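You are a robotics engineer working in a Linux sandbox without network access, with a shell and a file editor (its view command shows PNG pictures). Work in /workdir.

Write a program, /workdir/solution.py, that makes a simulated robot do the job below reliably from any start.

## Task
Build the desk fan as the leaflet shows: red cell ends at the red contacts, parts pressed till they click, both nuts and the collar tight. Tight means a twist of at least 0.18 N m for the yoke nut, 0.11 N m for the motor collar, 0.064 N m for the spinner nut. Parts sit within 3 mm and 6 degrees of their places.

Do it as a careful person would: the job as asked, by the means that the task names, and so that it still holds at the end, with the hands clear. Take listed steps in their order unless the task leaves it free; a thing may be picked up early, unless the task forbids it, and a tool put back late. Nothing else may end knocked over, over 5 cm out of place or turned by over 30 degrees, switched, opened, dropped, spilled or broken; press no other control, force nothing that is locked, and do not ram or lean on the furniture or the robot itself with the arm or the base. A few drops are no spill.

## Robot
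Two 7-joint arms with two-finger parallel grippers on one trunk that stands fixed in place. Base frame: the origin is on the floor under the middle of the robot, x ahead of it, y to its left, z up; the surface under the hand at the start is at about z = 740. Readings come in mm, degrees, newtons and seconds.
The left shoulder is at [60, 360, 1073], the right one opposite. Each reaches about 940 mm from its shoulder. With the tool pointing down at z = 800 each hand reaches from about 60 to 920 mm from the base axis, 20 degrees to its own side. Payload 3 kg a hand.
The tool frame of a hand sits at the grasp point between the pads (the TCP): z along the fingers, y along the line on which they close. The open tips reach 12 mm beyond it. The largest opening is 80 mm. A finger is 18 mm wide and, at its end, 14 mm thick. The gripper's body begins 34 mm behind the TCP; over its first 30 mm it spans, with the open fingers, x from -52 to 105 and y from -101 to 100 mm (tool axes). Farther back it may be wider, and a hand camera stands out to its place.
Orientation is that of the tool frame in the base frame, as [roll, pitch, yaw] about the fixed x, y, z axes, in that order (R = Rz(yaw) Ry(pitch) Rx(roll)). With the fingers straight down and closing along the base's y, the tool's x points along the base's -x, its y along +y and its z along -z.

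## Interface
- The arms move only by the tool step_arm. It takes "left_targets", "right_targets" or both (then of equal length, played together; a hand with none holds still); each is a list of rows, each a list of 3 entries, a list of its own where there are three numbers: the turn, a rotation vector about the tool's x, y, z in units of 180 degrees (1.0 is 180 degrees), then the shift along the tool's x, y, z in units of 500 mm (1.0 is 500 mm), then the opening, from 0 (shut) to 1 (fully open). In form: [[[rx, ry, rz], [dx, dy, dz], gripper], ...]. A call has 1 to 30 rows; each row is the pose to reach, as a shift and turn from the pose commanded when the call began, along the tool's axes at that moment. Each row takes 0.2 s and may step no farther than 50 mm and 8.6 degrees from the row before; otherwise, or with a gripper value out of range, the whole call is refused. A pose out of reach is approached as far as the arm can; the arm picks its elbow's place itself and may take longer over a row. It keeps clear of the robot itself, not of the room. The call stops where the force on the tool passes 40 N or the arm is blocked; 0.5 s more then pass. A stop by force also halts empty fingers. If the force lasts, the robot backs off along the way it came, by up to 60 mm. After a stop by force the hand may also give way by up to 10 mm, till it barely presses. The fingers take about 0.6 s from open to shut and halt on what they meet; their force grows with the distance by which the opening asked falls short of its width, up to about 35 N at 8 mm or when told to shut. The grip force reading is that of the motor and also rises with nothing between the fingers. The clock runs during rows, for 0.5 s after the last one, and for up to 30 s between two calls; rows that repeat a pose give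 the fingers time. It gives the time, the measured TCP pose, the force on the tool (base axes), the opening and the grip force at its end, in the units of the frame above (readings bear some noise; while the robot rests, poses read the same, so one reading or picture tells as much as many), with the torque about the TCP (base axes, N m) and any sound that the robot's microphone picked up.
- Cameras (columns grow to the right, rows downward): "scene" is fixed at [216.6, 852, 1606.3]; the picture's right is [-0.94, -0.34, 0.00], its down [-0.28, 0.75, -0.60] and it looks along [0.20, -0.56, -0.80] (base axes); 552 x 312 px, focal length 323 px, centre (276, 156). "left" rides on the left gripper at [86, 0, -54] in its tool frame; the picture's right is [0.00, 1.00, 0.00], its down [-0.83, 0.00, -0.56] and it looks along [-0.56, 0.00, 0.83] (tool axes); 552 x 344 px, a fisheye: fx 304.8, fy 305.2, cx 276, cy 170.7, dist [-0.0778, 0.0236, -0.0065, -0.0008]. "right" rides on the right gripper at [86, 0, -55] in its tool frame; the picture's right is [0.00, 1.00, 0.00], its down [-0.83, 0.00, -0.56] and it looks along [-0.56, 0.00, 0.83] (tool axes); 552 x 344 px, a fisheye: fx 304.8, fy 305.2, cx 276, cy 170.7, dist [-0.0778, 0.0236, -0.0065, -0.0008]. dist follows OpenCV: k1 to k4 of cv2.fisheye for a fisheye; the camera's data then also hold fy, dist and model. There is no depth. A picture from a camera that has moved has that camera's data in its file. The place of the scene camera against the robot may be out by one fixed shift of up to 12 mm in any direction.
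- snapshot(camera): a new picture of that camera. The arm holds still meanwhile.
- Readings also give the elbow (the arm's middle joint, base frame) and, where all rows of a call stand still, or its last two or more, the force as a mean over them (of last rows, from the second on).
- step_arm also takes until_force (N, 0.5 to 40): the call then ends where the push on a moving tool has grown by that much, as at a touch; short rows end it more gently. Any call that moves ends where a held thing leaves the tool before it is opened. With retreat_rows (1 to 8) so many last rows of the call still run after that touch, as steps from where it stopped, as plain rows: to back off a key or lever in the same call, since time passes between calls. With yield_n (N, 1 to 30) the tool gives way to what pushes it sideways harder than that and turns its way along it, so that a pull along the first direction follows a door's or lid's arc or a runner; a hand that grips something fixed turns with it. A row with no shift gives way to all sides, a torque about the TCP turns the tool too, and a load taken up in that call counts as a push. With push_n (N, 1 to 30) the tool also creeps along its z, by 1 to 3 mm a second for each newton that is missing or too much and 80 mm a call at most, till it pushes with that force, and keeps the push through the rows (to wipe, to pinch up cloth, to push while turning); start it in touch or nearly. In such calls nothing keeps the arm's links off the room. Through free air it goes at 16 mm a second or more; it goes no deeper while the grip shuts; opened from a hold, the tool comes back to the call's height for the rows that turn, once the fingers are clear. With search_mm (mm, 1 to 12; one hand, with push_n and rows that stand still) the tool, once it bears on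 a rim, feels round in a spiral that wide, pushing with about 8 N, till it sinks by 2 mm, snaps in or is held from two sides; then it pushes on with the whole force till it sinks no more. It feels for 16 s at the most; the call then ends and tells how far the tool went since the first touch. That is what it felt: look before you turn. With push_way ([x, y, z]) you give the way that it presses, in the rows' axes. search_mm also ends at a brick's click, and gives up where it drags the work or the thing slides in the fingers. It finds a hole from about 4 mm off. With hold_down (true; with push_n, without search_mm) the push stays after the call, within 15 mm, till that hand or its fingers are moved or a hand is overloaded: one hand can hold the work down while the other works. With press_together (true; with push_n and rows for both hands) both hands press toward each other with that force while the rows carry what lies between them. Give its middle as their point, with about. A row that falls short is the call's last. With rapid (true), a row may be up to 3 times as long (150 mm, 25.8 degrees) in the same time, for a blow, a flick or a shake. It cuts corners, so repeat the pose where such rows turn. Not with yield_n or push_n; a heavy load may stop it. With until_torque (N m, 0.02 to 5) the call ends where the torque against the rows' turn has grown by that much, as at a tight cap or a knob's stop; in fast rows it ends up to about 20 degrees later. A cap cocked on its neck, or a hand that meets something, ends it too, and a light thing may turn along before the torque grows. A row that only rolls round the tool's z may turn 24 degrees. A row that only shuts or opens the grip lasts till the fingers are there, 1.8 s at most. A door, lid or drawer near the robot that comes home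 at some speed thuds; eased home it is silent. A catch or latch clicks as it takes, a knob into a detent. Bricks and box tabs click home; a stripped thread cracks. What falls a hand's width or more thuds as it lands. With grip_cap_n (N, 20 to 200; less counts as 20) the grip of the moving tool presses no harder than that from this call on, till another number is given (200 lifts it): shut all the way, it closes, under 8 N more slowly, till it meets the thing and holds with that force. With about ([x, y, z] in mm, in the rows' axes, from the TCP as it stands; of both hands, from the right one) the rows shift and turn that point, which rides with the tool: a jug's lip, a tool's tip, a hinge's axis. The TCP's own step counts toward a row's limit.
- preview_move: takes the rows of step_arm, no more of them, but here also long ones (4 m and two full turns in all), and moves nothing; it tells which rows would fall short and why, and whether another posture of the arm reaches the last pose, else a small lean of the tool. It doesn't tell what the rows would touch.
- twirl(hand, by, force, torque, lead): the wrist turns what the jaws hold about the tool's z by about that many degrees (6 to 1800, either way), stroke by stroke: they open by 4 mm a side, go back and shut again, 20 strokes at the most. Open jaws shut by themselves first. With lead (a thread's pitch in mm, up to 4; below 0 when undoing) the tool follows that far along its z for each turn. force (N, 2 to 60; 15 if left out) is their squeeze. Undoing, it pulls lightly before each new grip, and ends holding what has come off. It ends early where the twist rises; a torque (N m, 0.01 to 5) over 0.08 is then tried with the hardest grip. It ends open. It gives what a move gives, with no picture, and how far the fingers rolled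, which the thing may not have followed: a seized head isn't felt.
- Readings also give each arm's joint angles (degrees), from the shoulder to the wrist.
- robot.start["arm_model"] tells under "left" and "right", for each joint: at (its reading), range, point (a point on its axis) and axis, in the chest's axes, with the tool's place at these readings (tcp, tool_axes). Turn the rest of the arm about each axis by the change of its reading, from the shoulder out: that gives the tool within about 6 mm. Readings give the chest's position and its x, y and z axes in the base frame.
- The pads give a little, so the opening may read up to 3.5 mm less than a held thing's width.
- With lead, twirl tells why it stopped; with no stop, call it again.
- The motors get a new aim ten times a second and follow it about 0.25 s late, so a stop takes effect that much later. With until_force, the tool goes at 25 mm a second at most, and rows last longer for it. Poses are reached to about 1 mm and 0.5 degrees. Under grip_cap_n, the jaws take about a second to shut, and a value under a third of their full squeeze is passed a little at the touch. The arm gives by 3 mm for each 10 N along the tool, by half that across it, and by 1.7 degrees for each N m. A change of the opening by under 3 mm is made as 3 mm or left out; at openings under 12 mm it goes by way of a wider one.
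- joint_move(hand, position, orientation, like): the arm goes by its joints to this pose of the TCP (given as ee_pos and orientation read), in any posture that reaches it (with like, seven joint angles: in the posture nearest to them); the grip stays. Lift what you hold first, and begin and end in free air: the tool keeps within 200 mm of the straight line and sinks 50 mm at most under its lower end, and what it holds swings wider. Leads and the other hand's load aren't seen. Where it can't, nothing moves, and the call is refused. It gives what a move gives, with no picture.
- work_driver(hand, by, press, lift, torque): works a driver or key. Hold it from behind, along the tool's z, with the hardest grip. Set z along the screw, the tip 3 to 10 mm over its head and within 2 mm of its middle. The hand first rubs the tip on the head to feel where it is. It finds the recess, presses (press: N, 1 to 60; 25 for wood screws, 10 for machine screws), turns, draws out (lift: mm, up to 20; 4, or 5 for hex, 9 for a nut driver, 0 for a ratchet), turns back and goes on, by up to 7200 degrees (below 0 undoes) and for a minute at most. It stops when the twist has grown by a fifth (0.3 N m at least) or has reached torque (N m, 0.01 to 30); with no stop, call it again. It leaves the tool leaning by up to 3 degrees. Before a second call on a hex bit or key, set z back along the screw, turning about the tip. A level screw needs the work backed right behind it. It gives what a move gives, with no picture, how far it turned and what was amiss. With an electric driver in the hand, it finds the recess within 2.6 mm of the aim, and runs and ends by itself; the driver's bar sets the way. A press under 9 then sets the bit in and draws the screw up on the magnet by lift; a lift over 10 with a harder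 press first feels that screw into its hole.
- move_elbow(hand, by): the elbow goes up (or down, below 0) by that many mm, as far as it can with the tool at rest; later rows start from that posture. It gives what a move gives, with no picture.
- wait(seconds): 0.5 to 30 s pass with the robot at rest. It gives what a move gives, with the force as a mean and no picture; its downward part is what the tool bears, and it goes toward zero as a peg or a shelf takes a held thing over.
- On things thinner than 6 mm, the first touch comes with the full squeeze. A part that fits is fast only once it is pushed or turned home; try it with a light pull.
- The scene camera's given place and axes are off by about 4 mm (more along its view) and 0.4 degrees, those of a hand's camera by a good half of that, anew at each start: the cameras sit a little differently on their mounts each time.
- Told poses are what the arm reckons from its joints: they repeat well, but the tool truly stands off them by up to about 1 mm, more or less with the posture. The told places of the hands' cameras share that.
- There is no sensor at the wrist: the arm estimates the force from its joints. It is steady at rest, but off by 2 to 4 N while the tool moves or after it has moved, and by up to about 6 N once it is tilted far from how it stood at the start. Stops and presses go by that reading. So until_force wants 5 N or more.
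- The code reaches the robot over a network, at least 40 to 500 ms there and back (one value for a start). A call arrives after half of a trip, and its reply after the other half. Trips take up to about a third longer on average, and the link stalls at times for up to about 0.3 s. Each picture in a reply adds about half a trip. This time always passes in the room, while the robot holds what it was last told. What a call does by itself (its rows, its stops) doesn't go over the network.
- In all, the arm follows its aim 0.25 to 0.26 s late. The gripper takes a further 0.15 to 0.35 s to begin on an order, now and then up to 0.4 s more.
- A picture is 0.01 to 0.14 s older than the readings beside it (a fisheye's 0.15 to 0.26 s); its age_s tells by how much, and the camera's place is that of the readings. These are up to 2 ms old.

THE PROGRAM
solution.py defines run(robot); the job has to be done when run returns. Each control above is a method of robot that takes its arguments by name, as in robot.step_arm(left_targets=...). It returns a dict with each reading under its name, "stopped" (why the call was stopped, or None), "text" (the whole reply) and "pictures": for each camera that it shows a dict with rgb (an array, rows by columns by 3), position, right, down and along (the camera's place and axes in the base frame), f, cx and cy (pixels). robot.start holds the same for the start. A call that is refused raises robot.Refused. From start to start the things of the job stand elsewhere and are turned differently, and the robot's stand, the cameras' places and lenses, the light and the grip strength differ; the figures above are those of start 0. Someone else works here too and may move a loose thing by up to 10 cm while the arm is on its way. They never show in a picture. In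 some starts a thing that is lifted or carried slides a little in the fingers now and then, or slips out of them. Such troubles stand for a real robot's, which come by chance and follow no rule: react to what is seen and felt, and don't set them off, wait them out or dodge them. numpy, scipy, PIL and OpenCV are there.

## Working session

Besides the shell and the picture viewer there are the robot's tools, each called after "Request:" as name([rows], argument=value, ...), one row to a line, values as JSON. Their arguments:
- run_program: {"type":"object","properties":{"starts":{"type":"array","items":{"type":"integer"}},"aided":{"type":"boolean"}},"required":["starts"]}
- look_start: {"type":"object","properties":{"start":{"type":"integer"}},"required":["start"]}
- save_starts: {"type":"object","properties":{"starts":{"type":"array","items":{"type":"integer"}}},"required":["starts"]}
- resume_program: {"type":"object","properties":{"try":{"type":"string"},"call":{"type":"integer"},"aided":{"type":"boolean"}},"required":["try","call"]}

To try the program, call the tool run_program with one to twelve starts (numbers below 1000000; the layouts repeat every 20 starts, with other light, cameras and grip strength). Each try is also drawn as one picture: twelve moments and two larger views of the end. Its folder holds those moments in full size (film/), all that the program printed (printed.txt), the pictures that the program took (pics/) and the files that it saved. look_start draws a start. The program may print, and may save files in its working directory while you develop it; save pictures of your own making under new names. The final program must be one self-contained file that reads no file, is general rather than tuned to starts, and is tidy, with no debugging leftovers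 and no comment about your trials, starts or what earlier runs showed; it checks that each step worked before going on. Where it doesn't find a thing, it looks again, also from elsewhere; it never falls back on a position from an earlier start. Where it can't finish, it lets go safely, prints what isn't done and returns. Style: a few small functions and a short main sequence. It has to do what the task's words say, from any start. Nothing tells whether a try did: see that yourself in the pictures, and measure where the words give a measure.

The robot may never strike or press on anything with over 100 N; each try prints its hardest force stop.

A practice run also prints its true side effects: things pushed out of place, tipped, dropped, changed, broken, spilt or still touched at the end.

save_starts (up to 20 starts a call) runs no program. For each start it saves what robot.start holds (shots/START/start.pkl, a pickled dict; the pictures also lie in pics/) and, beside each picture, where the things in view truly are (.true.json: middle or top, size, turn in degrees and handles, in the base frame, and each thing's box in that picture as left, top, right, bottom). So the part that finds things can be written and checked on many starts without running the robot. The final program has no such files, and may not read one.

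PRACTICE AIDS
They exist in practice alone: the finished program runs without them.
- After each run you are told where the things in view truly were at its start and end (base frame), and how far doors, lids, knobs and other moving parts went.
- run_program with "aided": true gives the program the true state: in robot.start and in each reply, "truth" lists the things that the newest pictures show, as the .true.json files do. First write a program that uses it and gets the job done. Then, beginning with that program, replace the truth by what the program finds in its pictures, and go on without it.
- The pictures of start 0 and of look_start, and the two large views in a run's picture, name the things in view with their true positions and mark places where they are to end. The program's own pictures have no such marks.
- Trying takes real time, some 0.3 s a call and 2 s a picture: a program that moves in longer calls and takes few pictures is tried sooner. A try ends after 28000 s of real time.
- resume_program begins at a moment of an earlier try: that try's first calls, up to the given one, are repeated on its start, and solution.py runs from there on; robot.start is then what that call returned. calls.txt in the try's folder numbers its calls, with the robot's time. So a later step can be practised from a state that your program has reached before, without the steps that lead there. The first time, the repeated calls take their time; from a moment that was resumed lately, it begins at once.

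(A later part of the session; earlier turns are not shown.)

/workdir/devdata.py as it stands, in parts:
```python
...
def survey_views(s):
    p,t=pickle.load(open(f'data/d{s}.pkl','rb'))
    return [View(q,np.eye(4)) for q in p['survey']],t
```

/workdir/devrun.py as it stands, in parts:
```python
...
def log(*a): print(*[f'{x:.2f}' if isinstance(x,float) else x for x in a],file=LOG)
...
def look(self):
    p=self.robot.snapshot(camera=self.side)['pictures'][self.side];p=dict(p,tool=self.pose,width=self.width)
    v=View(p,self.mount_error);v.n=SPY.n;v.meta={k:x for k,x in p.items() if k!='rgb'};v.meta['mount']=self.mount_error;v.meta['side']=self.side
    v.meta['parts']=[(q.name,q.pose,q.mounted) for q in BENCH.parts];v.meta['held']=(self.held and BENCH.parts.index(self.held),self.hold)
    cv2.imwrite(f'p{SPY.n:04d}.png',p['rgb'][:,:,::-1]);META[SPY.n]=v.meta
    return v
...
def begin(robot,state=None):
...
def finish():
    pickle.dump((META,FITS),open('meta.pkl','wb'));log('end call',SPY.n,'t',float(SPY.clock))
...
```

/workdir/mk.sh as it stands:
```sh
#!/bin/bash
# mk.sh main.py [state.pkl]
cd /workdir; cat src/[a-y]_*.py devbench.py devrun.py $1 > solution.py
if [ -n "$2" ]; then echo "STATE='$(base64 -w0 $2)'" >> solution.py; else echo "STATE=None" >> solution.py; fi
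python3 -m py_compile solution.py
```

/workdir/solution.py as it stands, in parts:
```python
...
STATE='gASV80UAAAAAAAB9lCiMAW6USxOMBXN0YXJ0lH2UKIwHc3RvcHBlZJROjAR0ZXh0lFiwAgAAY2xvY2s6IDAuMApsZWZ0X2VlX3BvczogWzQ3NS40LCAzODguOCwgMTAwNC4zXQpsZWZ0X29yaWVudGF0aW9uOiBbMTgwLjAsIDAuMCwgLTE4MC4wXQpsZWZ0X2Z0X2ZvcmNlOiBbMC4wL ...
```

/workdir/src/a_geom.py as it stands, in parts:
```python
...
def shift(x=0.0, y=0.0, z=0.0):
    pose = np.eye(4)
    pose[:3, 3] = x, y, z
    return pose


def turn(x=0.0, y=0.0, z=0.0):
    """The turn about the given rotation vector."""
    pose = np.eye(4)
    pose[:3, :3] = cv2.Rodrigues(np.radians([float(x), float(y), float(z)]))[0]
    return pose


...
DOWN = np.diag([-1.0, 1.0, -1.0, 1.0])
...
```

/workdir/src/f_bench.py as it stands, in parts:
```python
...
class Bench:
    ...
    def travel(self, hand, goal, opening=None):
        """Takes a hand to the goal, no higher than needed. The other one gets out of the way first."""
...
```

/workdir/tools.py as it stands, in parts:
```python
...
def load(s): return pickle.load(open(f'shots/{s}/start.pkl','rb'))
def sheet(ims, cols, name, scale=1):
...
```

```bash
cd /workdir; cat src/g_work.py devbench.py devrun.py t2.py
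```

```text
# ---------------------------------------------------------------- looking closely

def measure(bench, parts, views, freedom, **options):
    """Corrects the poses of parts that move as one from pictures. Returns the share of their edges seen."""
    others = [thing.item for thing in bench.things(parts) if apart(thing.pose, parts[0].pose) < 250]
    others += [(hand.held.shape, hand.pose @ hand.hold) for hand in (bench.left, bench.right) if hand.held not in (None, *parts)]
    motion, share = fit([part.item for part in parts], views, freedom, others, **options)
    for part in parts:
        part.pose = motion @ part.pose
    return share


def measure_held(bench, hand, view):
    """Finds how the held part sits in the fingers."""
    part = hand.held
    part.pose = hand.pose @ hand.hold
    share = measure(bench, [part], [view], (1.5, 0.4, 0.7, 0.3, 2, 0.5), pivot=hand.pose)
    hand.hold = inv(hand.pose) @ part.pose
    return share


def viewpoints(bench, hand, target, distance, yaws, tilts):
    """Tool poses from which a hand's camera looks at a point."""
    cloud = bench.cloud()
    for yaw in yaws:
        for tilt in tilts:
            tool = turn(z=hand.chain.bearing(shift(*target)) + yaw) @ turn(y=tilt) @ DOWN
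            tool = shift(*(target - apply(tool, CAMERA + distance * GAZE))) @ tool
            if bench.can_stand(hand, raised(tool, -25), 80, cloud):
                yield tool
                break


# ---------------------------------------------------------------- handling

def pick(bench, part, move):
    hand, planned = move.hand, part.pose
    bench.travel(hand, raised(move.pick, 55), move.width + 2 * GAP)
    measure(bench, [part], [hand.look()], (5, 5, 0.4, 0, 0, 5 * (part.spins != ANY_YAW or part.lies(planned))), reaches=(10, 6, 4, 3, 2))
    tool = part.pose @ inv(planned) @ move.pick
    hand.go(raised(tool, 35))
    hand.approach(tool)
    hand.grip(0)
    miss = (inv(hand.pose) @ tool)[:3, 3]
    hand.held, hand.hold = part, shift(miss[0], 0, miss[2]) @ inv(move.pick) @ planned
    hand.go(raised(hand.aim, 30))


def release(hand, width):
    hand.grip(width + 5)
    hand.held = None
    hand.go(raised(hand.aim, 40))


def put_down(bench, part, move):
    hand = move.hand
    bench.travel(hand, raised(move.place, 25))
    measure_held(bench, hand, hand.look())
    hand.approach(move.place)
    hand.look()
    release(hand, move.width + 4)
    hand.look()
    part.pose = move.result


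def line_up(bench, part, move):
    """Brings the held part over its seat. Returns the tool pose at which it is home."""
    hand, seat = move.hand, inv(part.onto.pose) @ move.result
    bench.travel(hand, raised(move.place, part.entry + 22))
    view = hand.look()
    measure_held(bench, hand, view)
    measure(bench, bench.assembly(), [view], (3, 3, 0.5, 0, 0, 2))
    goal = part.onto.pose @ seat @ inv(hand.hold)
    hand.approach(raised(goal, part.entry + 2))
    return goal


def push(hand, force, rows=5, **options):
    """Pushes straight down for a while."""
    return hand.play([hand.aim] * rows, push_n=force, push_way=(-hand.aim[2, :3]).tolist(), **options)
# dev only: truth -> poses
TRUTH={'desk fan foot':'foot','steel weight':'weight','teal yoke':'yoke','teal rotor':'rotor','green cell':'cell','control board':'board','foot cover':'cover','teal button':'button','speed knob':'knob','yoke nut':'yoke nut','fan drum':'drum','pivot cap':'cap','fan motor':'motor','motor collar':'collar','spinner nut':'spinner nut','fan guard':'guard'}
def truth_poses(part,t):
    c=t['centre'];H=part.cloud[:,2].max()
    if part.name=='cell': return [shift(*c)@turn(z=t['yaw'])@turn(x=-90)]
    if part.lying and t['tilt']>45:
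        off=0 if part.name=='board' else 90
        return [part.rested(shift(*c)@turn(z=t['yaw']+off+k)@turn(x=s*part.lying[0])@shift(z=-H/2)) for s,k in (((1,0),(-1,0)) if part.name=='board' else ((1,0),))]
    return [shift(c[0],c[1],TABLE)@turn(z=t['yaw']+(90 if part.name=='cap' else 0))]
def set_truth(bench,things):
    for name in set(t['name'] for t in things):
        ts=[t for t in things if t['name']==name];ps=[p for p in bench.parts if p.name==TRUTH.get(name,'badge')]
        for p,t in zip(ps,ts): p.pose=truth_poses(p,t)[0]

# ================= dev harness
import pickle,os,time,traceback
np.set_printoptions(precision=1,suppress=True,linewidth=200)
LOG=open('log.txt','w',buffering=1)
DETAIL=open('detail.txt','w',buffering=1)
def log(*a): print(*[f'{x:.2f}' if isinstance(x,float) else x for x in a],file=LOG)
class Spy:
    def __init__(s,robot,n=0): s.r=robot;s.start=robot.start;s.Refused=robot.Refused;s.n=n;s.truth={};s.clock=0;s.note(robot.start);s.verbose=False
    def note(s,rep):
        names=set(t['name'] for t in rep.get('truth',[]))
        for n in names: s.truth[n]=[t for t in rep['truth'] if t['name']==n]
    def __getattr__(s,k):
        def f(**kw):
            rep=getattr(s.r,k)(**kw);s.n+=1;s.note(rep);s.clock=rep.get('clock',s.clock)
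            extra={a:b for a,b in rep.items() if not a.startswith(('left_','right_','chest','left joints','right joints','stops so')) and a not in('text','pictures','truth','clock','arm_model','taken') and b is not None and not a.startswith('stopped in')}
            if 'stopped' in extra: extra['stopped']=extra['stopped'][11:].split('; the comm')[0].replace('the force on the tool changed by as much as was asked','touch')
            for sd in('left','right'):
                if (sd+'_targets' in kw or kw.get('hand')==sd) and sd+'_ee_pos' in rep:
                    print(s.n,s.clock,k,sd[0],len(kw.get(sd+'_targets',[])),{a:b for a,b in kw.items() if 'targets' not in a and a not in('push_way','hand','like','position','orientation')} or '',rep[sd+'_ee_pos'],rep[sd+'_orientation'],'F',rep[sd+'_ft_force'],'T',rep[sd+'_torque'],'w',rep[sd+'_gripper_width'],rep[sd+'_gripper_force'],extra or '',file=DETAIL)
            if extra: log('   #',s.n,k,extra)
            return rep
        return f
def overlay(view,items,centre,size,out=400,others=()):
    c=view.project(np.array(centre,float));h=size/2*305/np.linalg.norm(view.eye-centre);s=out/(2*h)
    M=np.array([[s,0,out/2-s*c[0]],[0,s,out/2-s*c[1]]])
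    im=cv2.warpAffine(view.rgb,M,(out,out),flags=cv2.INTER_CUBIC).clip(0,255).astype(np.uint8)
    for k,(shape,pose) in enumerate(items):
        P,_=visible_edges(shape,pose,view,[it for j,it in enumerate(items) if j!=k]+list(others))
        for u in (view.project(apply(pose,P))*s+M[:,2]):
            cv2.circle(im,(int(round(u[0])),int(round(u[1]))),1,[(255,0,255),(255,255,0),(0,255,255)][k%3],-1)
    return im
_fit=fit;FITS=[]
_look=Hand.look
def look(self):
    p=self.robot.snapshot(camera=self.side)['pictures'][self.side];p=dict(p,tool=self.pose,width=self.width)
    v=View(p,self.mount_error);v.n=SPY.n;v.meta={k:x for k,x in p.items() if k!='rgb'};v.meta['mount']=self.mount_error;v.meta['side']=self.side
    v.meta['parts']=[(q.name,q.pose,q.mounted) for q in BENCH.parts];v.meta['held']=(self.held and BENCH.parts.index(self.held),self.hold)
    cv2.imwrite(f'p{SPY.n:04d}.png',p['rgb'][:,:,::-1]);META[SPY.n]=v.meta
    return v
Hand.look=look;META={}
_measure=measure
def measure(bench,parts,views,freedom,**o):
    b=parts[0].pose;sh=_measure(bench,parts,views,freedom,**o);d=parts[0].pose
    pv=o.get('pivot');pv=shift(*b[:3,3]) if pv is None else pv;m=inv(pv)@d@inv(b)@pv
    log('  fit',views[0].n,parts[0].name,len(parts),'share',float(sh),'moved',m[:3,3],rotvec(m))
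    FITS.append((views[0].n,[(bench.parts.index(p),p.pose) for p in parts if p in bench.parts],sh))
    return sh
def save_state(bench,name):
    st=dict(n=SPY.n,start={k:v for k,v in START.items() if k!='pictures'},parts=[(p.pose,p.mounted) for p in bench.parts],fix=[f.pose for f in bench.fixtures],
      hands=[(h.aim,h.opening,h.mount_error,h.held and bench.parts.index(h.held),h.hold,h in bench.parked,{k:v for k,v in h.reply.items() if k!='pictures'}) for h in (bench.left,bench.right)])
    pickle.dump(st,open(f'state{SPY.n}.pkl','wb'));log('== state',name,'call',SPY.n,'t',float(SPY.clock))
def begin(robot,state=None):
    global SPY,BENCH,START
    st=state and pickle.loads(__import__('base64').b64decode(state))
    SPY=Spy(robot,st['n'] if st else 0)
    if st: SPY.start=st['start']
    START=SPY.start;BENCH=b=Bench(SPY)
    if st:
        for p,(a,m) in zip(b.parts,st['parts']): p.pose,p.mounted=a,m
        for f,a in zip(b.fixtures,st['fix']): f.pose=a
        for h,(aim,op,me,held,hold,parked,rep) in zip((b.left,b.right),st['hands']):
            h.read(rep);h.aim,h.opening,h.mount_error,h.held,h.hold=aim,op,me,held and b.parts[held],hold
            if parked: b.parked.add(h)
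    return b
def finish():
    pickle.dump((META,FITS),open('meta.pkl','wb'));log('end call',SPY.n,'t',float(SPY.clock))
def tell(hand,goal,what=''):
    e=(hand.pose-goal)[:3,3];log('  ',what,'off',e,'rot',rotvec(hand.pose@inv(goal)),'F',hand.force,'T',np.round(hand.torque*100),'w',hand.width)
def calibrate(b,hand,part):
    views=[]
    for tool in viewpoints(b,hand,part.pose[:3,3]+[0,0,15],190,np.array([0,90,-90,170])*-hand.chain.sense,(10,25,-10)):
        b.travel(hand,tool,80);views.append(hand.look())
    measure(b,[part],views,(5,5,.5,0,0,4*(part is b.foot)),reaches=(12,8,6))
    measure(b,[part],views,(5,5,.5,0,0,4*(part is b.foot)),mount_freedom=(2.5,2.5,2.5,.3,.3,.3),reaches=(8,6,4,3,2,2))
    hand.mount_error=inv(views[0].told)@views[0].pose;log('mount',len(views),hand.mount_error[:3,3],rotvec(hand.mount_error))
def fetch(b,part):
    while True:
        t=time.time();move=next(m for d in range(3) for m in [b.plan(part,part.pose,d)] if m)
        log(part.name,move.hand.side,'tilt',round(np.degrees(np.arcsin(move.pick[2,0]))),round(np.degrees(np.arcsin(move.place[2,0]))),move.home,'plan',time.time()-t)
        pick(b,part,move);log('   width',move.hand.width)
        if move.home: return move
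        put_down(b,part,move)
def seat(b,part,move):
    hand=move.hand
    goal=line_up(b,part,move);tell(hand,raised(goal,part.entry+2),'lined');save_state(b,'lined '+part.name)
    hand.go(goal,until_force=6);tell(hand,goal,'lowered')
    if part.press and not part.short:
        for f in (8,part.press): push(hand,f);tell(hand,goal,f'push {f}')
    hand.look()
    part.pose=hand.pose@hand.hold
    release(hand,move.width)
    if part.short:
        part.pose=part.home;hand.look()
        g=shift(*part.home[:3,3])@shift(z=9.2+12)@shift(*-hand.aim[:3,3])@hand.aim
        hand.go(raised(g,20),opening=0);hand.go(g,until_force=6);tell(hand,g,'tip')
        for f in (8,15,25): push(hand,f);tell(hand,g,f'push {f}')
        hand.go(raised(hand.aim,40))
    hand.go(raised(hand.aim,15),2,opening=80)
    part.pose=raised(part.onto.pose@inv(part.onto.pose)@move.result,-part.short);v=hand.look()
    measure(b,b.assembly(),[v],(3,3,.5,0,0,2));part.pose=part.home
    measure(b,[part],[v],(1,1,2,0,0,0));part.mounted=True
    log('   truth',[(t['centre'],t['yaw'],t['tilt']) for n,ts in SPY.truth.items() if TRUTH.get(n) in(part.name,'foot') for t in ts])
def run(robot):
    b=begin(robot,STATE)
    try:
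        if not STATE:
            set_truth(b,robot.start['truth'])
            P={p.name:p for p in b.parts}
            P['guard'].pose=shift(505.8,-5,TABLE);P['badge'].pose=shift(553.6,-157.8,TABLE);P['spinner nut'].pose=shift(249,94,TABLE)
            calibrate(b,b.right,P['guard']);calibrate(b,b.left,b.foot)
        for part in b.parts[1:2]:
            if part.mounted: continue
            for n,ts in SPY.truth.items():
                if TRUTH.get(n)==part.name and len(ts)==1 and part.name not in('cell','cap'): part.pose=truth_poses(part,ts[0])[0]
            save_state(b,'before '+part.name)
            seat(b,part,fetch(b,part))
        save_state(b,'done')
    except Exception: log(traceback.format_exc())
    finish()
```

```bash
cd /workdir; cat dev.py devdata.py show.py tools.py; ls runs data v; nproc; free -g
```

```text
import os;os.environ["OMP_NUM_THREADS"]=os.environ["OPENBLAS_NUM_THREADS"]="1"
import pickle,glob,sys
src=''.join(open(f).read() for f in sorted(glob.glob('/workdir/src/[a-y]_*.py')))
exec(src)
from tools import sheet,load
np.set_printoptions(precision=2,suppress=True,linewidth=200)
def overlay(view,items,centre,size,out=480,others=()):
    """crop of about size mm around centre with outlines"""
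    c=view.project(np.array(centre,float));h=size/2*305/np.linalg.norm(view.eye-centre);s=out/(2*h)
    M=np.array([[s,0,out/2-s*c[0]],[0,s,out/2-s*c[1]]])
    im=cv2.warpAffine(view.rgb,M,(out,out),flags=cv2.INTER_CUBIC).clip(0,255).astype(np.uint8)
    for k,(shape,pose) in enumerate(items):
        P,_=visible_edges(shape,pose,view,[it for j,it in enumerate(items) if j!=k]+list(others))
        for u in (view.project(apply(pose,P))*s+M[:,2]):
            cv2.circle(im,(int(round(u[0])),int(round(u[1]))),1,[(255,0,255),(255,255,0),(0,255,255)][k%3],-1)
    return im
def ortho(view,pose,z,half,px=4,grid=10):
    g=np.arange(-half,half,1/px);X,Y=np.meshgrid(g,-g)
    m=view.project(apply(pose,np.dstack([X,Y,z+0*X]))).astype(np.float32)
    im=cv2.remap(view.rgb,m,None,cv2.INTER_CUBIC).clip(0,255).astype(np.uint8)
    if grid:
      for a in np.arange(-(half//grid)*grid,half,grid):
        for b in np.arange(-(half//grid)*grid,half,grid):
            cv2.circle(im,(int((a+half)*px),int((b+half)*px)),2 if a==0 or b==0 else 1,(255,0,255),-1)
    return im
def fitdims(make,d0,pose,views,free=(5,5,2,0,0,5),mount=0,reaches=(5,4,3,2,2,2,2),sig=3,others=()):
    """fits the numbers of a shape, with its pose and the mount"""
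    d=np.array(d0,float);n=len(d);spread=np.maximum(np.r_[free,np.broadcast_to(mount,6),np.broadcast_to(sig,n)],1e-3);tot=np.zeros(12+n)
    def allpts(d,eye):
        L=[l for s in make(*d) for l in s.outline(eye)];return L
    for reach in reaches:
        R,O,W=[],[],[]
        for v in views:
            eye=apply(inv(pose),v.eye);L=allpts(d,eye);P=np.vstack([l[0] for l in L]);T=np.vstack([l[1] for l in L])
            seen=v.sees(apply(pose,P))
            for s in make(*d): seen&=~s.hides(P,eye)
            for sh,pl in others:
                for s in sh: seen&=~s.hides(apply(inv(pl)@pose,P),apply(inv(pl),v.eye))
            D=[]
            for k in range(n):
                for e in (1e-4,-1e-4):
                    Q=np.vstack([l[0] for l in allpts(d+e*np.eye(n)[k],eye)])
                    if Q.shape==P.shape: break
                D.append((((Q-P)/e)@pose[:3,:3].T)[seen] if Q.shape==P.shape else 0*P[seen])
            P=apply(pose,P[seen]);o,c,nm=find_edges(v,P,T[seen]@pose[:3,:3].T,reach)
            pull=np.stack([((v.project(P+e)-v.project(P-e))*nm).sum(1) for e in np.eye(3)/2],1);ax=v.pose[:3,:3]
            R.append(np.c_[pull,np.radians(np.cross(P-pose[:3,3],pull)),-pull@ax,-np.radians(np.cross(P-v.eye,pull))@ax,np.array([(pull*a).sum(1) for a in D]).T.reshape(len(P),n)]);O.append(o);W.append(c)
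        per=[len(o) for o in O];R,O,W=np.vstack(R),np.concatenate(O),np.concatenate(W);st=np.zeros(12+n)
        for sc in (reach,reach/2,reach/4,reach/4):
            t=W/(1+((O-R@st)/sc)**2)**2;st=np.linalg.solve(R.T@(R*t[:,None])+np.diag(spread**-2.),R.T@(t*O)-tot/spread**2)
        tot+=st;d+=st[12:];pose=shift(*(pose[:3,3]+st[:3]))@turn(*st[3:6])@shift(*-pose[:3,3])@pose
        if np.any(mount):
            for v in views: v.pose=v.pose@shift(*st[6:9])@turn(*st[9:12])
    e=abs(O-R@st)
    print('dims',d,'pose',pose[:3,3],round(heading(pose),2),'med',round(np.median(e[W>.5]),3),'share',round(np.mean((e<1)*np.minimum(1,3*W)),2),'mount',tot[6:12] if np.any(mount) else '')
    return d,pose
from dev import *
exec(open('devbench.py').read())
import json
def start_views(s):
    st=load(s);th={}
    for c in('left','right','scene'):
        for t in json.load(open(f'shots/{s}/pics/000_{c}.true.json'))['things']: th[t['name'],tuple(t['centre'])]=t
    V=[]
    for c in('left','right'):
        T=shift(*st[c+'_ee_pos']);T[:3,:3]=Rotation.from_euler('xyz',st[c+'_orientation'],degrees=True).as_matrix()
        V.append(View(dict(st['pictures'][c],tool=T,width=80),np.eye(4)))
    return V,list(th.values())
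def survey_views(s):
    p,t=pickle.load(open(f'data/d{s}.pkl','rb'))
    return [View(q,np.eye(4)) for q in p['survey']],t
# show.py run n:size[:part] ... -> v/a.png ; overlays the fitted poses
from dev import *
import sys
run=glob.glob(f'runs/{int(sys.argv[1].split("_")[0]):03d}_start'+(sys.argv[1].split('_')[1] if '_' in sys.argv[1] else '*'))[0]
META,FITS=pickle.load(open(run+'/meta.pkl','rb'));parts=make_parts()
def getview(n):
    m=META[n];return View(dict(m,rgb=cv2.imread(f'{run}/p{n:04d}.png')[:,:,::-1]),m['mount'])
if __name__=='__main__':
  ims=[]
  for a in sys.argv[2:]:
    a=a.split(':');n=int(a[0]);v=getview(n);m=META[n]
    if len(a)==1: ims.append(v.rgb.astype(np.uint8));continue
    it={k:P for nn,L,sh in FITS if nn==n for k,P in L}
    c=v.tool[:3,3]+v.tool[:3,2]*10
    if len(a)>2 and a[2] not in('','-'):
        k=[i for i,p in enumerate(parts) if p.name.startswith(a[2].rstrip('2'))][-1 if a[2][-1]=='2' else 0];P=it.get(k,m['parts'][k][1]);c=apply(P,parts[k].cloud.mean(0))
    ims.append(overlay(v,[] if a[-1]=='-' else [(parts[k].shape,P) for k,P in it.items()],c,float(a[1]),400))
  sheet(ims,min(4 if ims[0].shape[1]==400 else 3,len(ims)),'v/a.png')
import cv2, numpy as np, json, pickle, sys
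def load(s): return pickle.load(open(f'shots/{s}/start.pkl','rb'))
def sheet(ims, cols, name, scale=1):
    ims=[cv2.resize(i,None,fx=scale,fy=scale,interpolation=cv2.INTER_CUBIC) if scale!=1 else i for i in ims]
    h=max(i.shape[0] for i in ims); w=max(i.shape[1] for i in ims)
    rows=(len(ims)+cols-1)//cols
    o=np.zeros((rows*h,cols*w,3),np.uint8)
    for k,i in enumerate(ims):
        r,c=divmod(k,cols); o[r*h:r*h+i.shape[0],c*w:c*w+i.shape[1]]=i
    cv2.imwrite(name,o[:,:,::-1])
data:
d10.pkl
d17.pkl
d6.pkl
me_left10.pkl
me_left17.pkl
me_left3.pkl
me_left6.pkl
me_right10.pkl
me_right17.pkl
me_right3.pkl
me_right6.pkl

runs:
002_start3
003_start3
004_start3
005_start3
006_start3
007_start3
008_start3
009_start3
010_start10
010_start11
010_start17
010_start6
011_start10
011_start17
011_start6
012_start3
013_start3

v:
a.png
b.png
leaf0.png
leaf1.png
leaf2.png
2
               total        used        free      shared  buff/cache   available
Mem:               3           0           3           0           0           3
Swap:              0           0           0
```

View /workdir/v/leaf1.png

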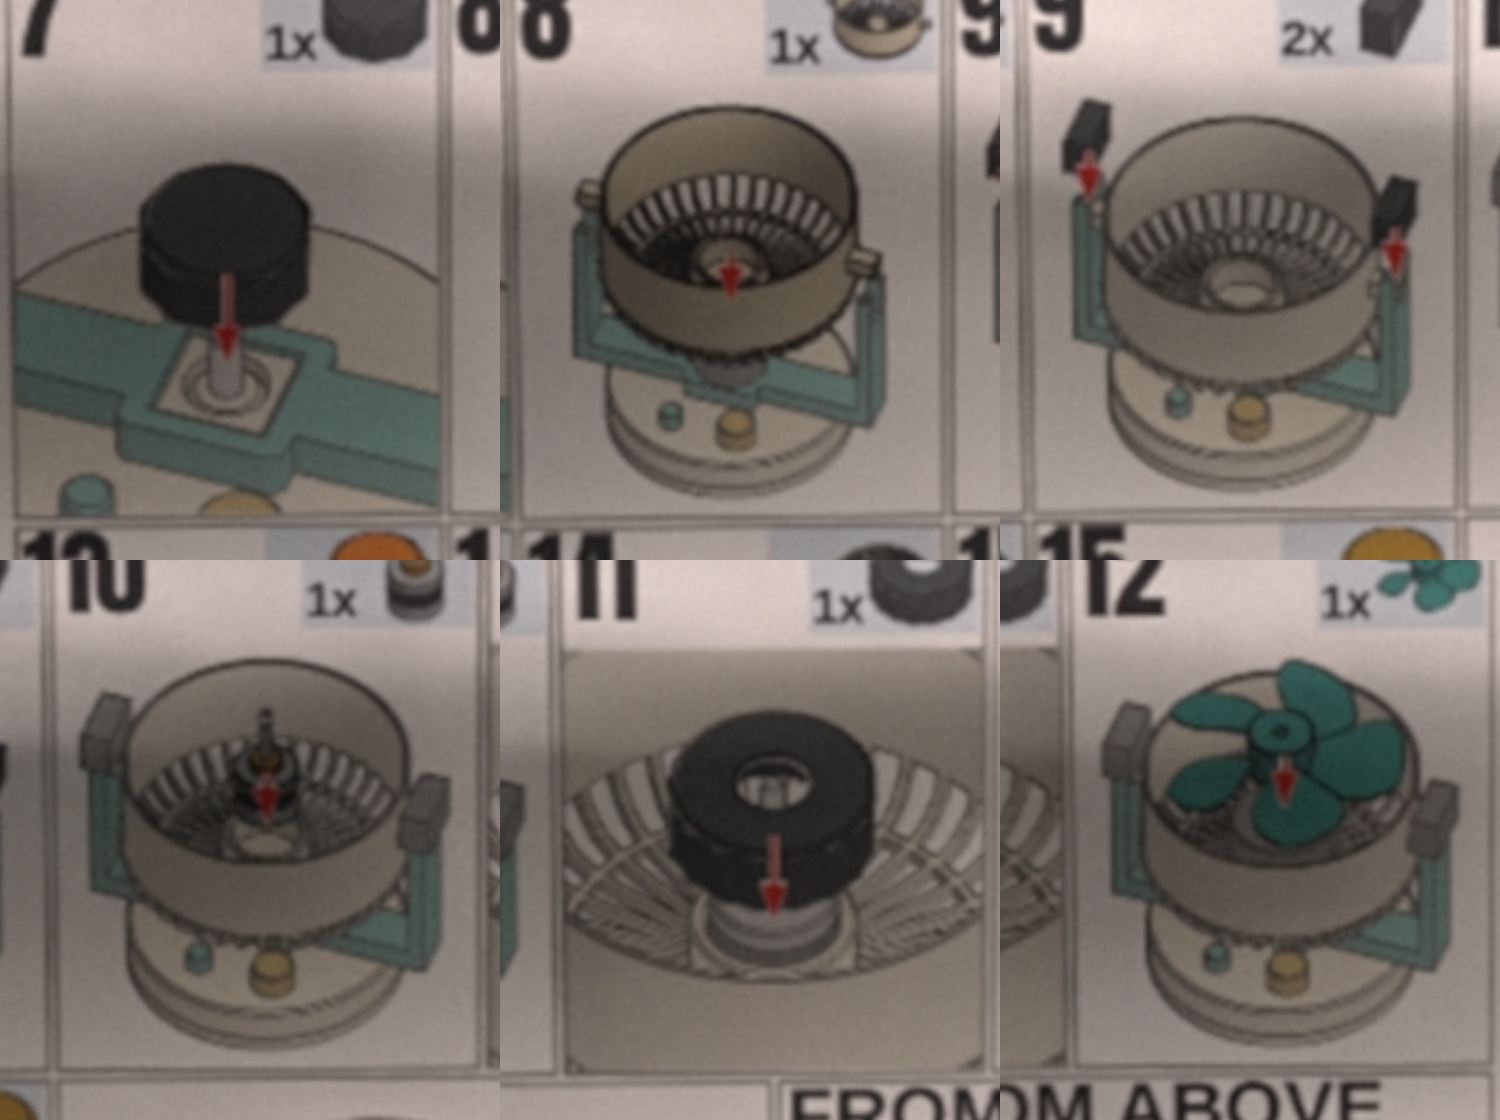

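```bash
cd /workdir; cat > /tmp/s.py <<'E'
import sys;sys.path.insert(0,'/workdir')
from devdata import *
V,T=survey_views(10)
print(len(V));
for v in V: print(v.eye, v.tool[:3,3])
for t in T: print(t)
sheet([v.rgb.astype(np.uint8) for v in V],3,'v/a.png')
E
python3 /tmp/s.py | cut -c1-260
```

```text
8
[ 338.1  -50.4 1101.4] [ 399.8  -50.5 1020.4]
[ 587.6  -50.5 1100.6] [ 649.1  -50.5 1019.9]
[ 338.6 -329.7 1100. ] [ 400.3 -329.9 1019.3]
[ 588.1 -329.7 1101.2] [ 649.8 -329.9 1020.3]
[ 338.   200.  1099.9] [ 399.7  200.1 1019.8]
[ 588.2  200.5 1100. ] [ 650.   200.2 1019.7]
[ 337.7  559.4 1099.9] [ 399.3  559.9 1019.6]
[ 588.1  560.  1099.7] [ 649.7  560.2 1019.5]
{'name': 'desk fan foot', 'centre': [461.0, 177.0, 769.0], 'size': [136.0, 136.0, 58.0], 'yaw': -106.0, 'tilt': 0, 'foot_top_z': [740.0, 798.0]}
{'name': 'steel weight', 'centre': [281.0, 523.0, 750.0], 'size': [37.0, 37.0, 20.0], 'yaw': -80.0, 'tilt': 0, 'foot_top_z': [740.0, 760.0]}
{'name': 'teal yoke', 'centre': [462.0, 635.0, 789.0], 'size': [172.0, 42.0, 98.0], 'yaw': 158.0, 'tilt': 0, 'foot_top_z': [740.0, 838.0]}
{'name': 'teal rotor', 'centre': [288.0, -4.0, 752.0], 'size': [119.0, 118.0, 24.0], 'yaw': 95.0, 'tilt': 0, 'foot_top_z': [740.0, 764.0]}
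{'name': 'green cell', 'centre': [293.0, 268.0, 754.0], 'size': [18.0, 65.0, 18.0], 'yaw': -87.0, 'tilt': 8, 'foot_top_z': [744.0, 765.0]}
{'name': 'green cell', 'centre': [295.0, 224.0, 754.0], 'size': [18.0, 65.0, 18.0], 'yaw': -87.0, 'tilt': 8, 'foot_top_z': [744.0, 765.0]}
{'name': 'control board', 'centre': [301.0, 136.0, 746.0], 'size': [54.0, 16.0, 27.0], 'yaw': -73.0, 'tilt': 101, 'foot_top_z': [735.0, 756.0]}
{'name': 'foot cover', 'centre': [297.0, 393.0, 755.0], 'size': [136.0, 136.0, 29.0], 'yaw': -106.0, 'tilt': 0, 'foot_top_z': [740.0, 769.0]}
{'name': 'teal button', 'centre': [599.0, 275.0, 745.0], 'size': [13.0, 13.0, 10.0], 'yaw': -53.0, 'tilt': 0, 'foot_top_z': [740.0, 750.0]}
{'name': 'speed knob', 'centre': [587.0, 182.0, 746.0], 'size': [21.0, 21.0, 13.0], 'yaw': 61.0, 'tilt': 0, 'foot_top_z': [740.0, 753.0]}
{'name': 'yoke nut', 'centre': [307.0, -114.0, 749.0], 'size': [41.0, 41.0, 18.0], 'yaw': -52.0, 'tilt': 0, 'foot_top_z': [740.0, 758.0]}
{'name': 'fan drum', 'centre': [517.0, 390.0, 774.0], 'size': [173.0, 140.0, 69.0], 'yaw': 173.0, 'tilt': 0, 'foot_top_z': [740.0, 809.0]}
{'name': 'pivot cap', 'centre': [509.0, -319.0, 747.0], 'size': [14.0, 31.0, 22.0], 'yaw': -46.0, 'tilt': 90, 'foot_top_z': [740.0, 754.0]}
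{'name': 'pivot cap', 'centre': [676.0, -60.0, 747.0], 'size': [14.0, 31.0, 22.0], 'yaw': 56.0, 'tilt': 90, 'foot_top_z': [740.0, 754.0]}
{'name': 'fan motor', 'centre': [394.0, -205.0, 756.0], 'size': [32.0, 32.0, 65.0], 'yaw': 139.0, 'tilt': 90, 'foot_top_z': [740.0, 772.0]}
{'name': 'motor collar', 'centre': [493.0, -174.0, 750.0], 'size': [52.0, 52.0, 21.0], 'yaw': -88.0, 'tilt': 0, 'foot_top_z': [740.0, 761.0]}
{'name': 'spinner nut', 'centre': [238.0, -109.0, 746.0], 'size': [24.0, 24.0, 12.0], 'yaw': 166.0, 'tilt': 0, 'foot_top_z': [740.0, 752.0]}
```

View /workdir/v/a.png

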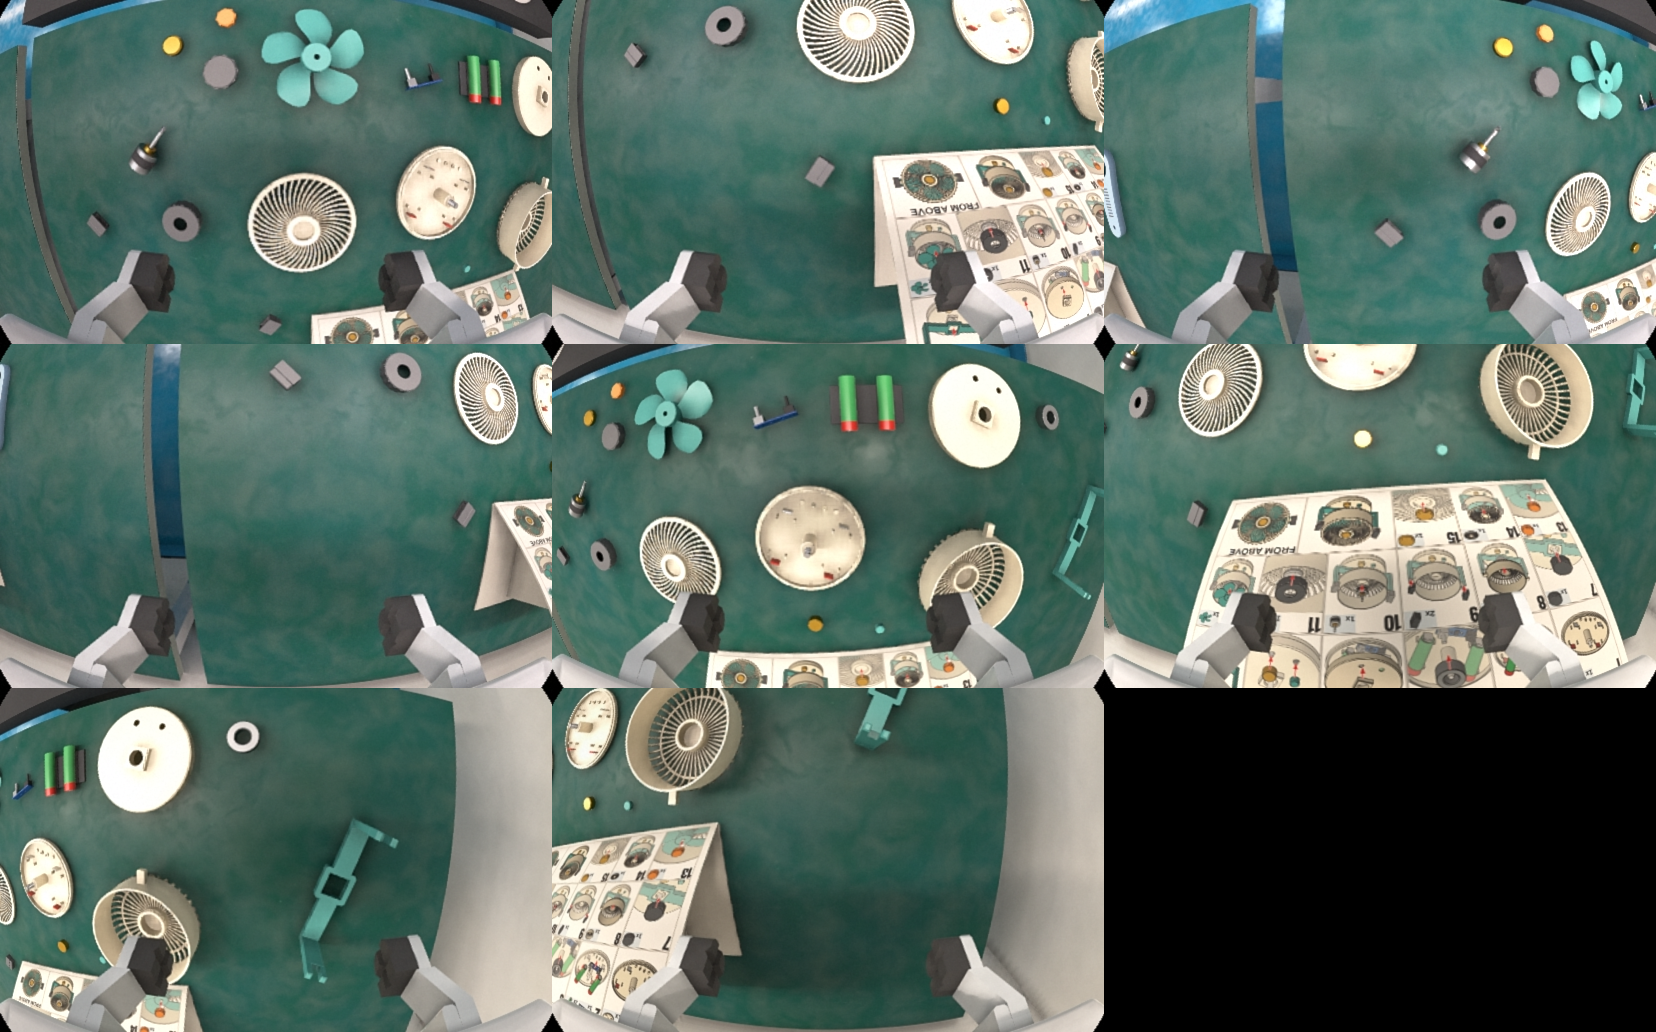

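```bash
cd /workdir; cat > t3.py <<'E'
def run(robot):
    b=begin(robot,STATE)
    try:
        truth={}
        for hand,ys in ((b.right,(-260,0)),(b.left,(250,520))):
            for k,y in enumerate(ys):
                for x,tilt in ((370,30),(520,25),(670,18))[::1-2*k]:
                    b.travel(hand,shift(x,y,1050)@turn(y=tilt)@DOWN,80);hand.look()
                    for n,ts in SPY.truth.items():
                        for t in ts: truth[n,tuple(t['centre'])]=t
        pickle.dump(list(truth.values()),open('truth.pkl','wb'))
    except Exception: log(traceback.format_exc())
    finish()
E
./mk.sh t3.py; python3 - <<'E'
import json
for s in range(20):
    th={}
    for c in('left','right','scene'):
        for t in json.load(open(f'/workdir/shots/{s}/pics/000_{c}.true.json'))['things']: th[t['name']]=t
    print(s,[ (n[-5:],th[n]['centre'][:2],th[n]['tilt']) for n in ('desk fan foot','control board','fan motor','pivot cap') if n in th])
E
```

```text
0 [(' foot', [671.0, 236.0], 0), ('board', [369.0, 415.0], 101), ('motor', [540.0, -201.0], 90), ('t cap', [853.0, -89.0], 90)]
1 [(' foot', [532.0, 109.0], 0), ('board', [305.0, 197.0], 101), ('motor', [725.0, -122.0], 90), ('t cap', [594.0, -246.0], 90)]
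2 [(' foot', [665.0, 184.0], 0), ('board', [495.0, 130.0], 101), ('motor', [464.0, -230.0], 90), ('t cap', [756.0, -152.0], 90)]
3 [(' foot', [504.0, 164.0], 0), ('board', [266.0, -133.0], 101), ('motor', [655.0, -118.0], 90), ('t cap', [505.0, -119.0], 90)]
4 [(' foot', [467.0, 168.0], 0), ('board', [224.0, 164.0], 101), ('motor', [628.0, -290.0], 90), ('t cap', [351.0, -278.0], 90)]
5 [(' foot', [624.0, 113.0], 0), ('board', [492.0, 107.0], 101), ('motor', [659.0, -340.0], 90), ('t cap', [594.0, -255.0], 90)]
6 [(' foot', [507.0, 186.0], 0), ('board', [270.0, -148.0], 101), ('motor', [500.0, -74.0], 90), ('t cap', [443.0, -334.0], 90)]
7 [(' foot', [623.0, 126.0], 0), ('board', [458.0, 105.0], 101), ('motor', [661.0, -201.0], 90), ('t cap', [757.0, -293.0], 90)]
8 [(' foot', [661.0, 115.0], 0), ('board', [395.0, 63.0], 101), ('motor', [831.0, -173.0], 90), ('t cap', [504.0, -297.0], 90)]
9 [(' foot', [517.0, 248.0], 0), ('board', [310.0, 194.0], 101), ('motor', [549.0, -206.0], 90), ('t cap', [380.0, 200.0], 90)]
10 [(' foot', [461.0, 177.0], 0), ('board', [301.0, 136.0], 101), ('motor', [394.0, -205.0], 90), ('t cap', [676.0, -60.0], 90)]
11 [(' foot', [416.0, 151.0], 0), ('board', [237.0, 29.0], 101), ('motor', [261.0, -342.0], 90), ('t cap', [500.0, -365.0], 90)]
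12 [(' foot', [503.0, 230.0], 0), ('board', [349.0, -208.0], 101), ('motor', [713.0, -126.0], 90), ('t cap', [640.0, -127.0], 90)]
13 [(' foot', [594.0, 274.0], 0), ('board', [335.0, 152.0], 101), ('motor', [675.0, -86.0], 90), ('t cap', [406.0, -187.0], 90)]
14 [(' foot', [609.0, 132.0], 0), ('board', [437.0, 60.0], 101), ('motor', [448.0, -208.0], 90), ('t cap', [772.0, -223.0], 90)]
15 [(' foot', [458.0, 132.0], 0), ('board', [239.0, 49.0], 101), ('motor', [599.0, -262.0], 90), ('t cap', [602.0, -118.0], 90)]
16 [(' foot', [447.0, 128.0], 0), ('board', [255.0, 144.0], 0), ('motor', [640.0, -199.0], 90), ('t cap', [247.0, -76.0], 90)]
17 [(' foot', [548.0, 63.0], 0), ('board', [390.0, 134.0], 101), ('motor', [393.0, -248.0], 90), ('t cap', [708.0, -191.0], 90)]
18 [(' foot', [489.0, 176.0], 0), ('board', [294.0, 124.0], 101), ('motor', [680.0, -193.0], 90), ('t cap', [227.0, -19.0], 90)]
19 [(' foot', [579.0, 133.0], 0), ('board', [458.0, 192.0], 101), ('motor', [568.0, -307.0], 90), ('t cap', [779.0, -92.0], 90)]
```

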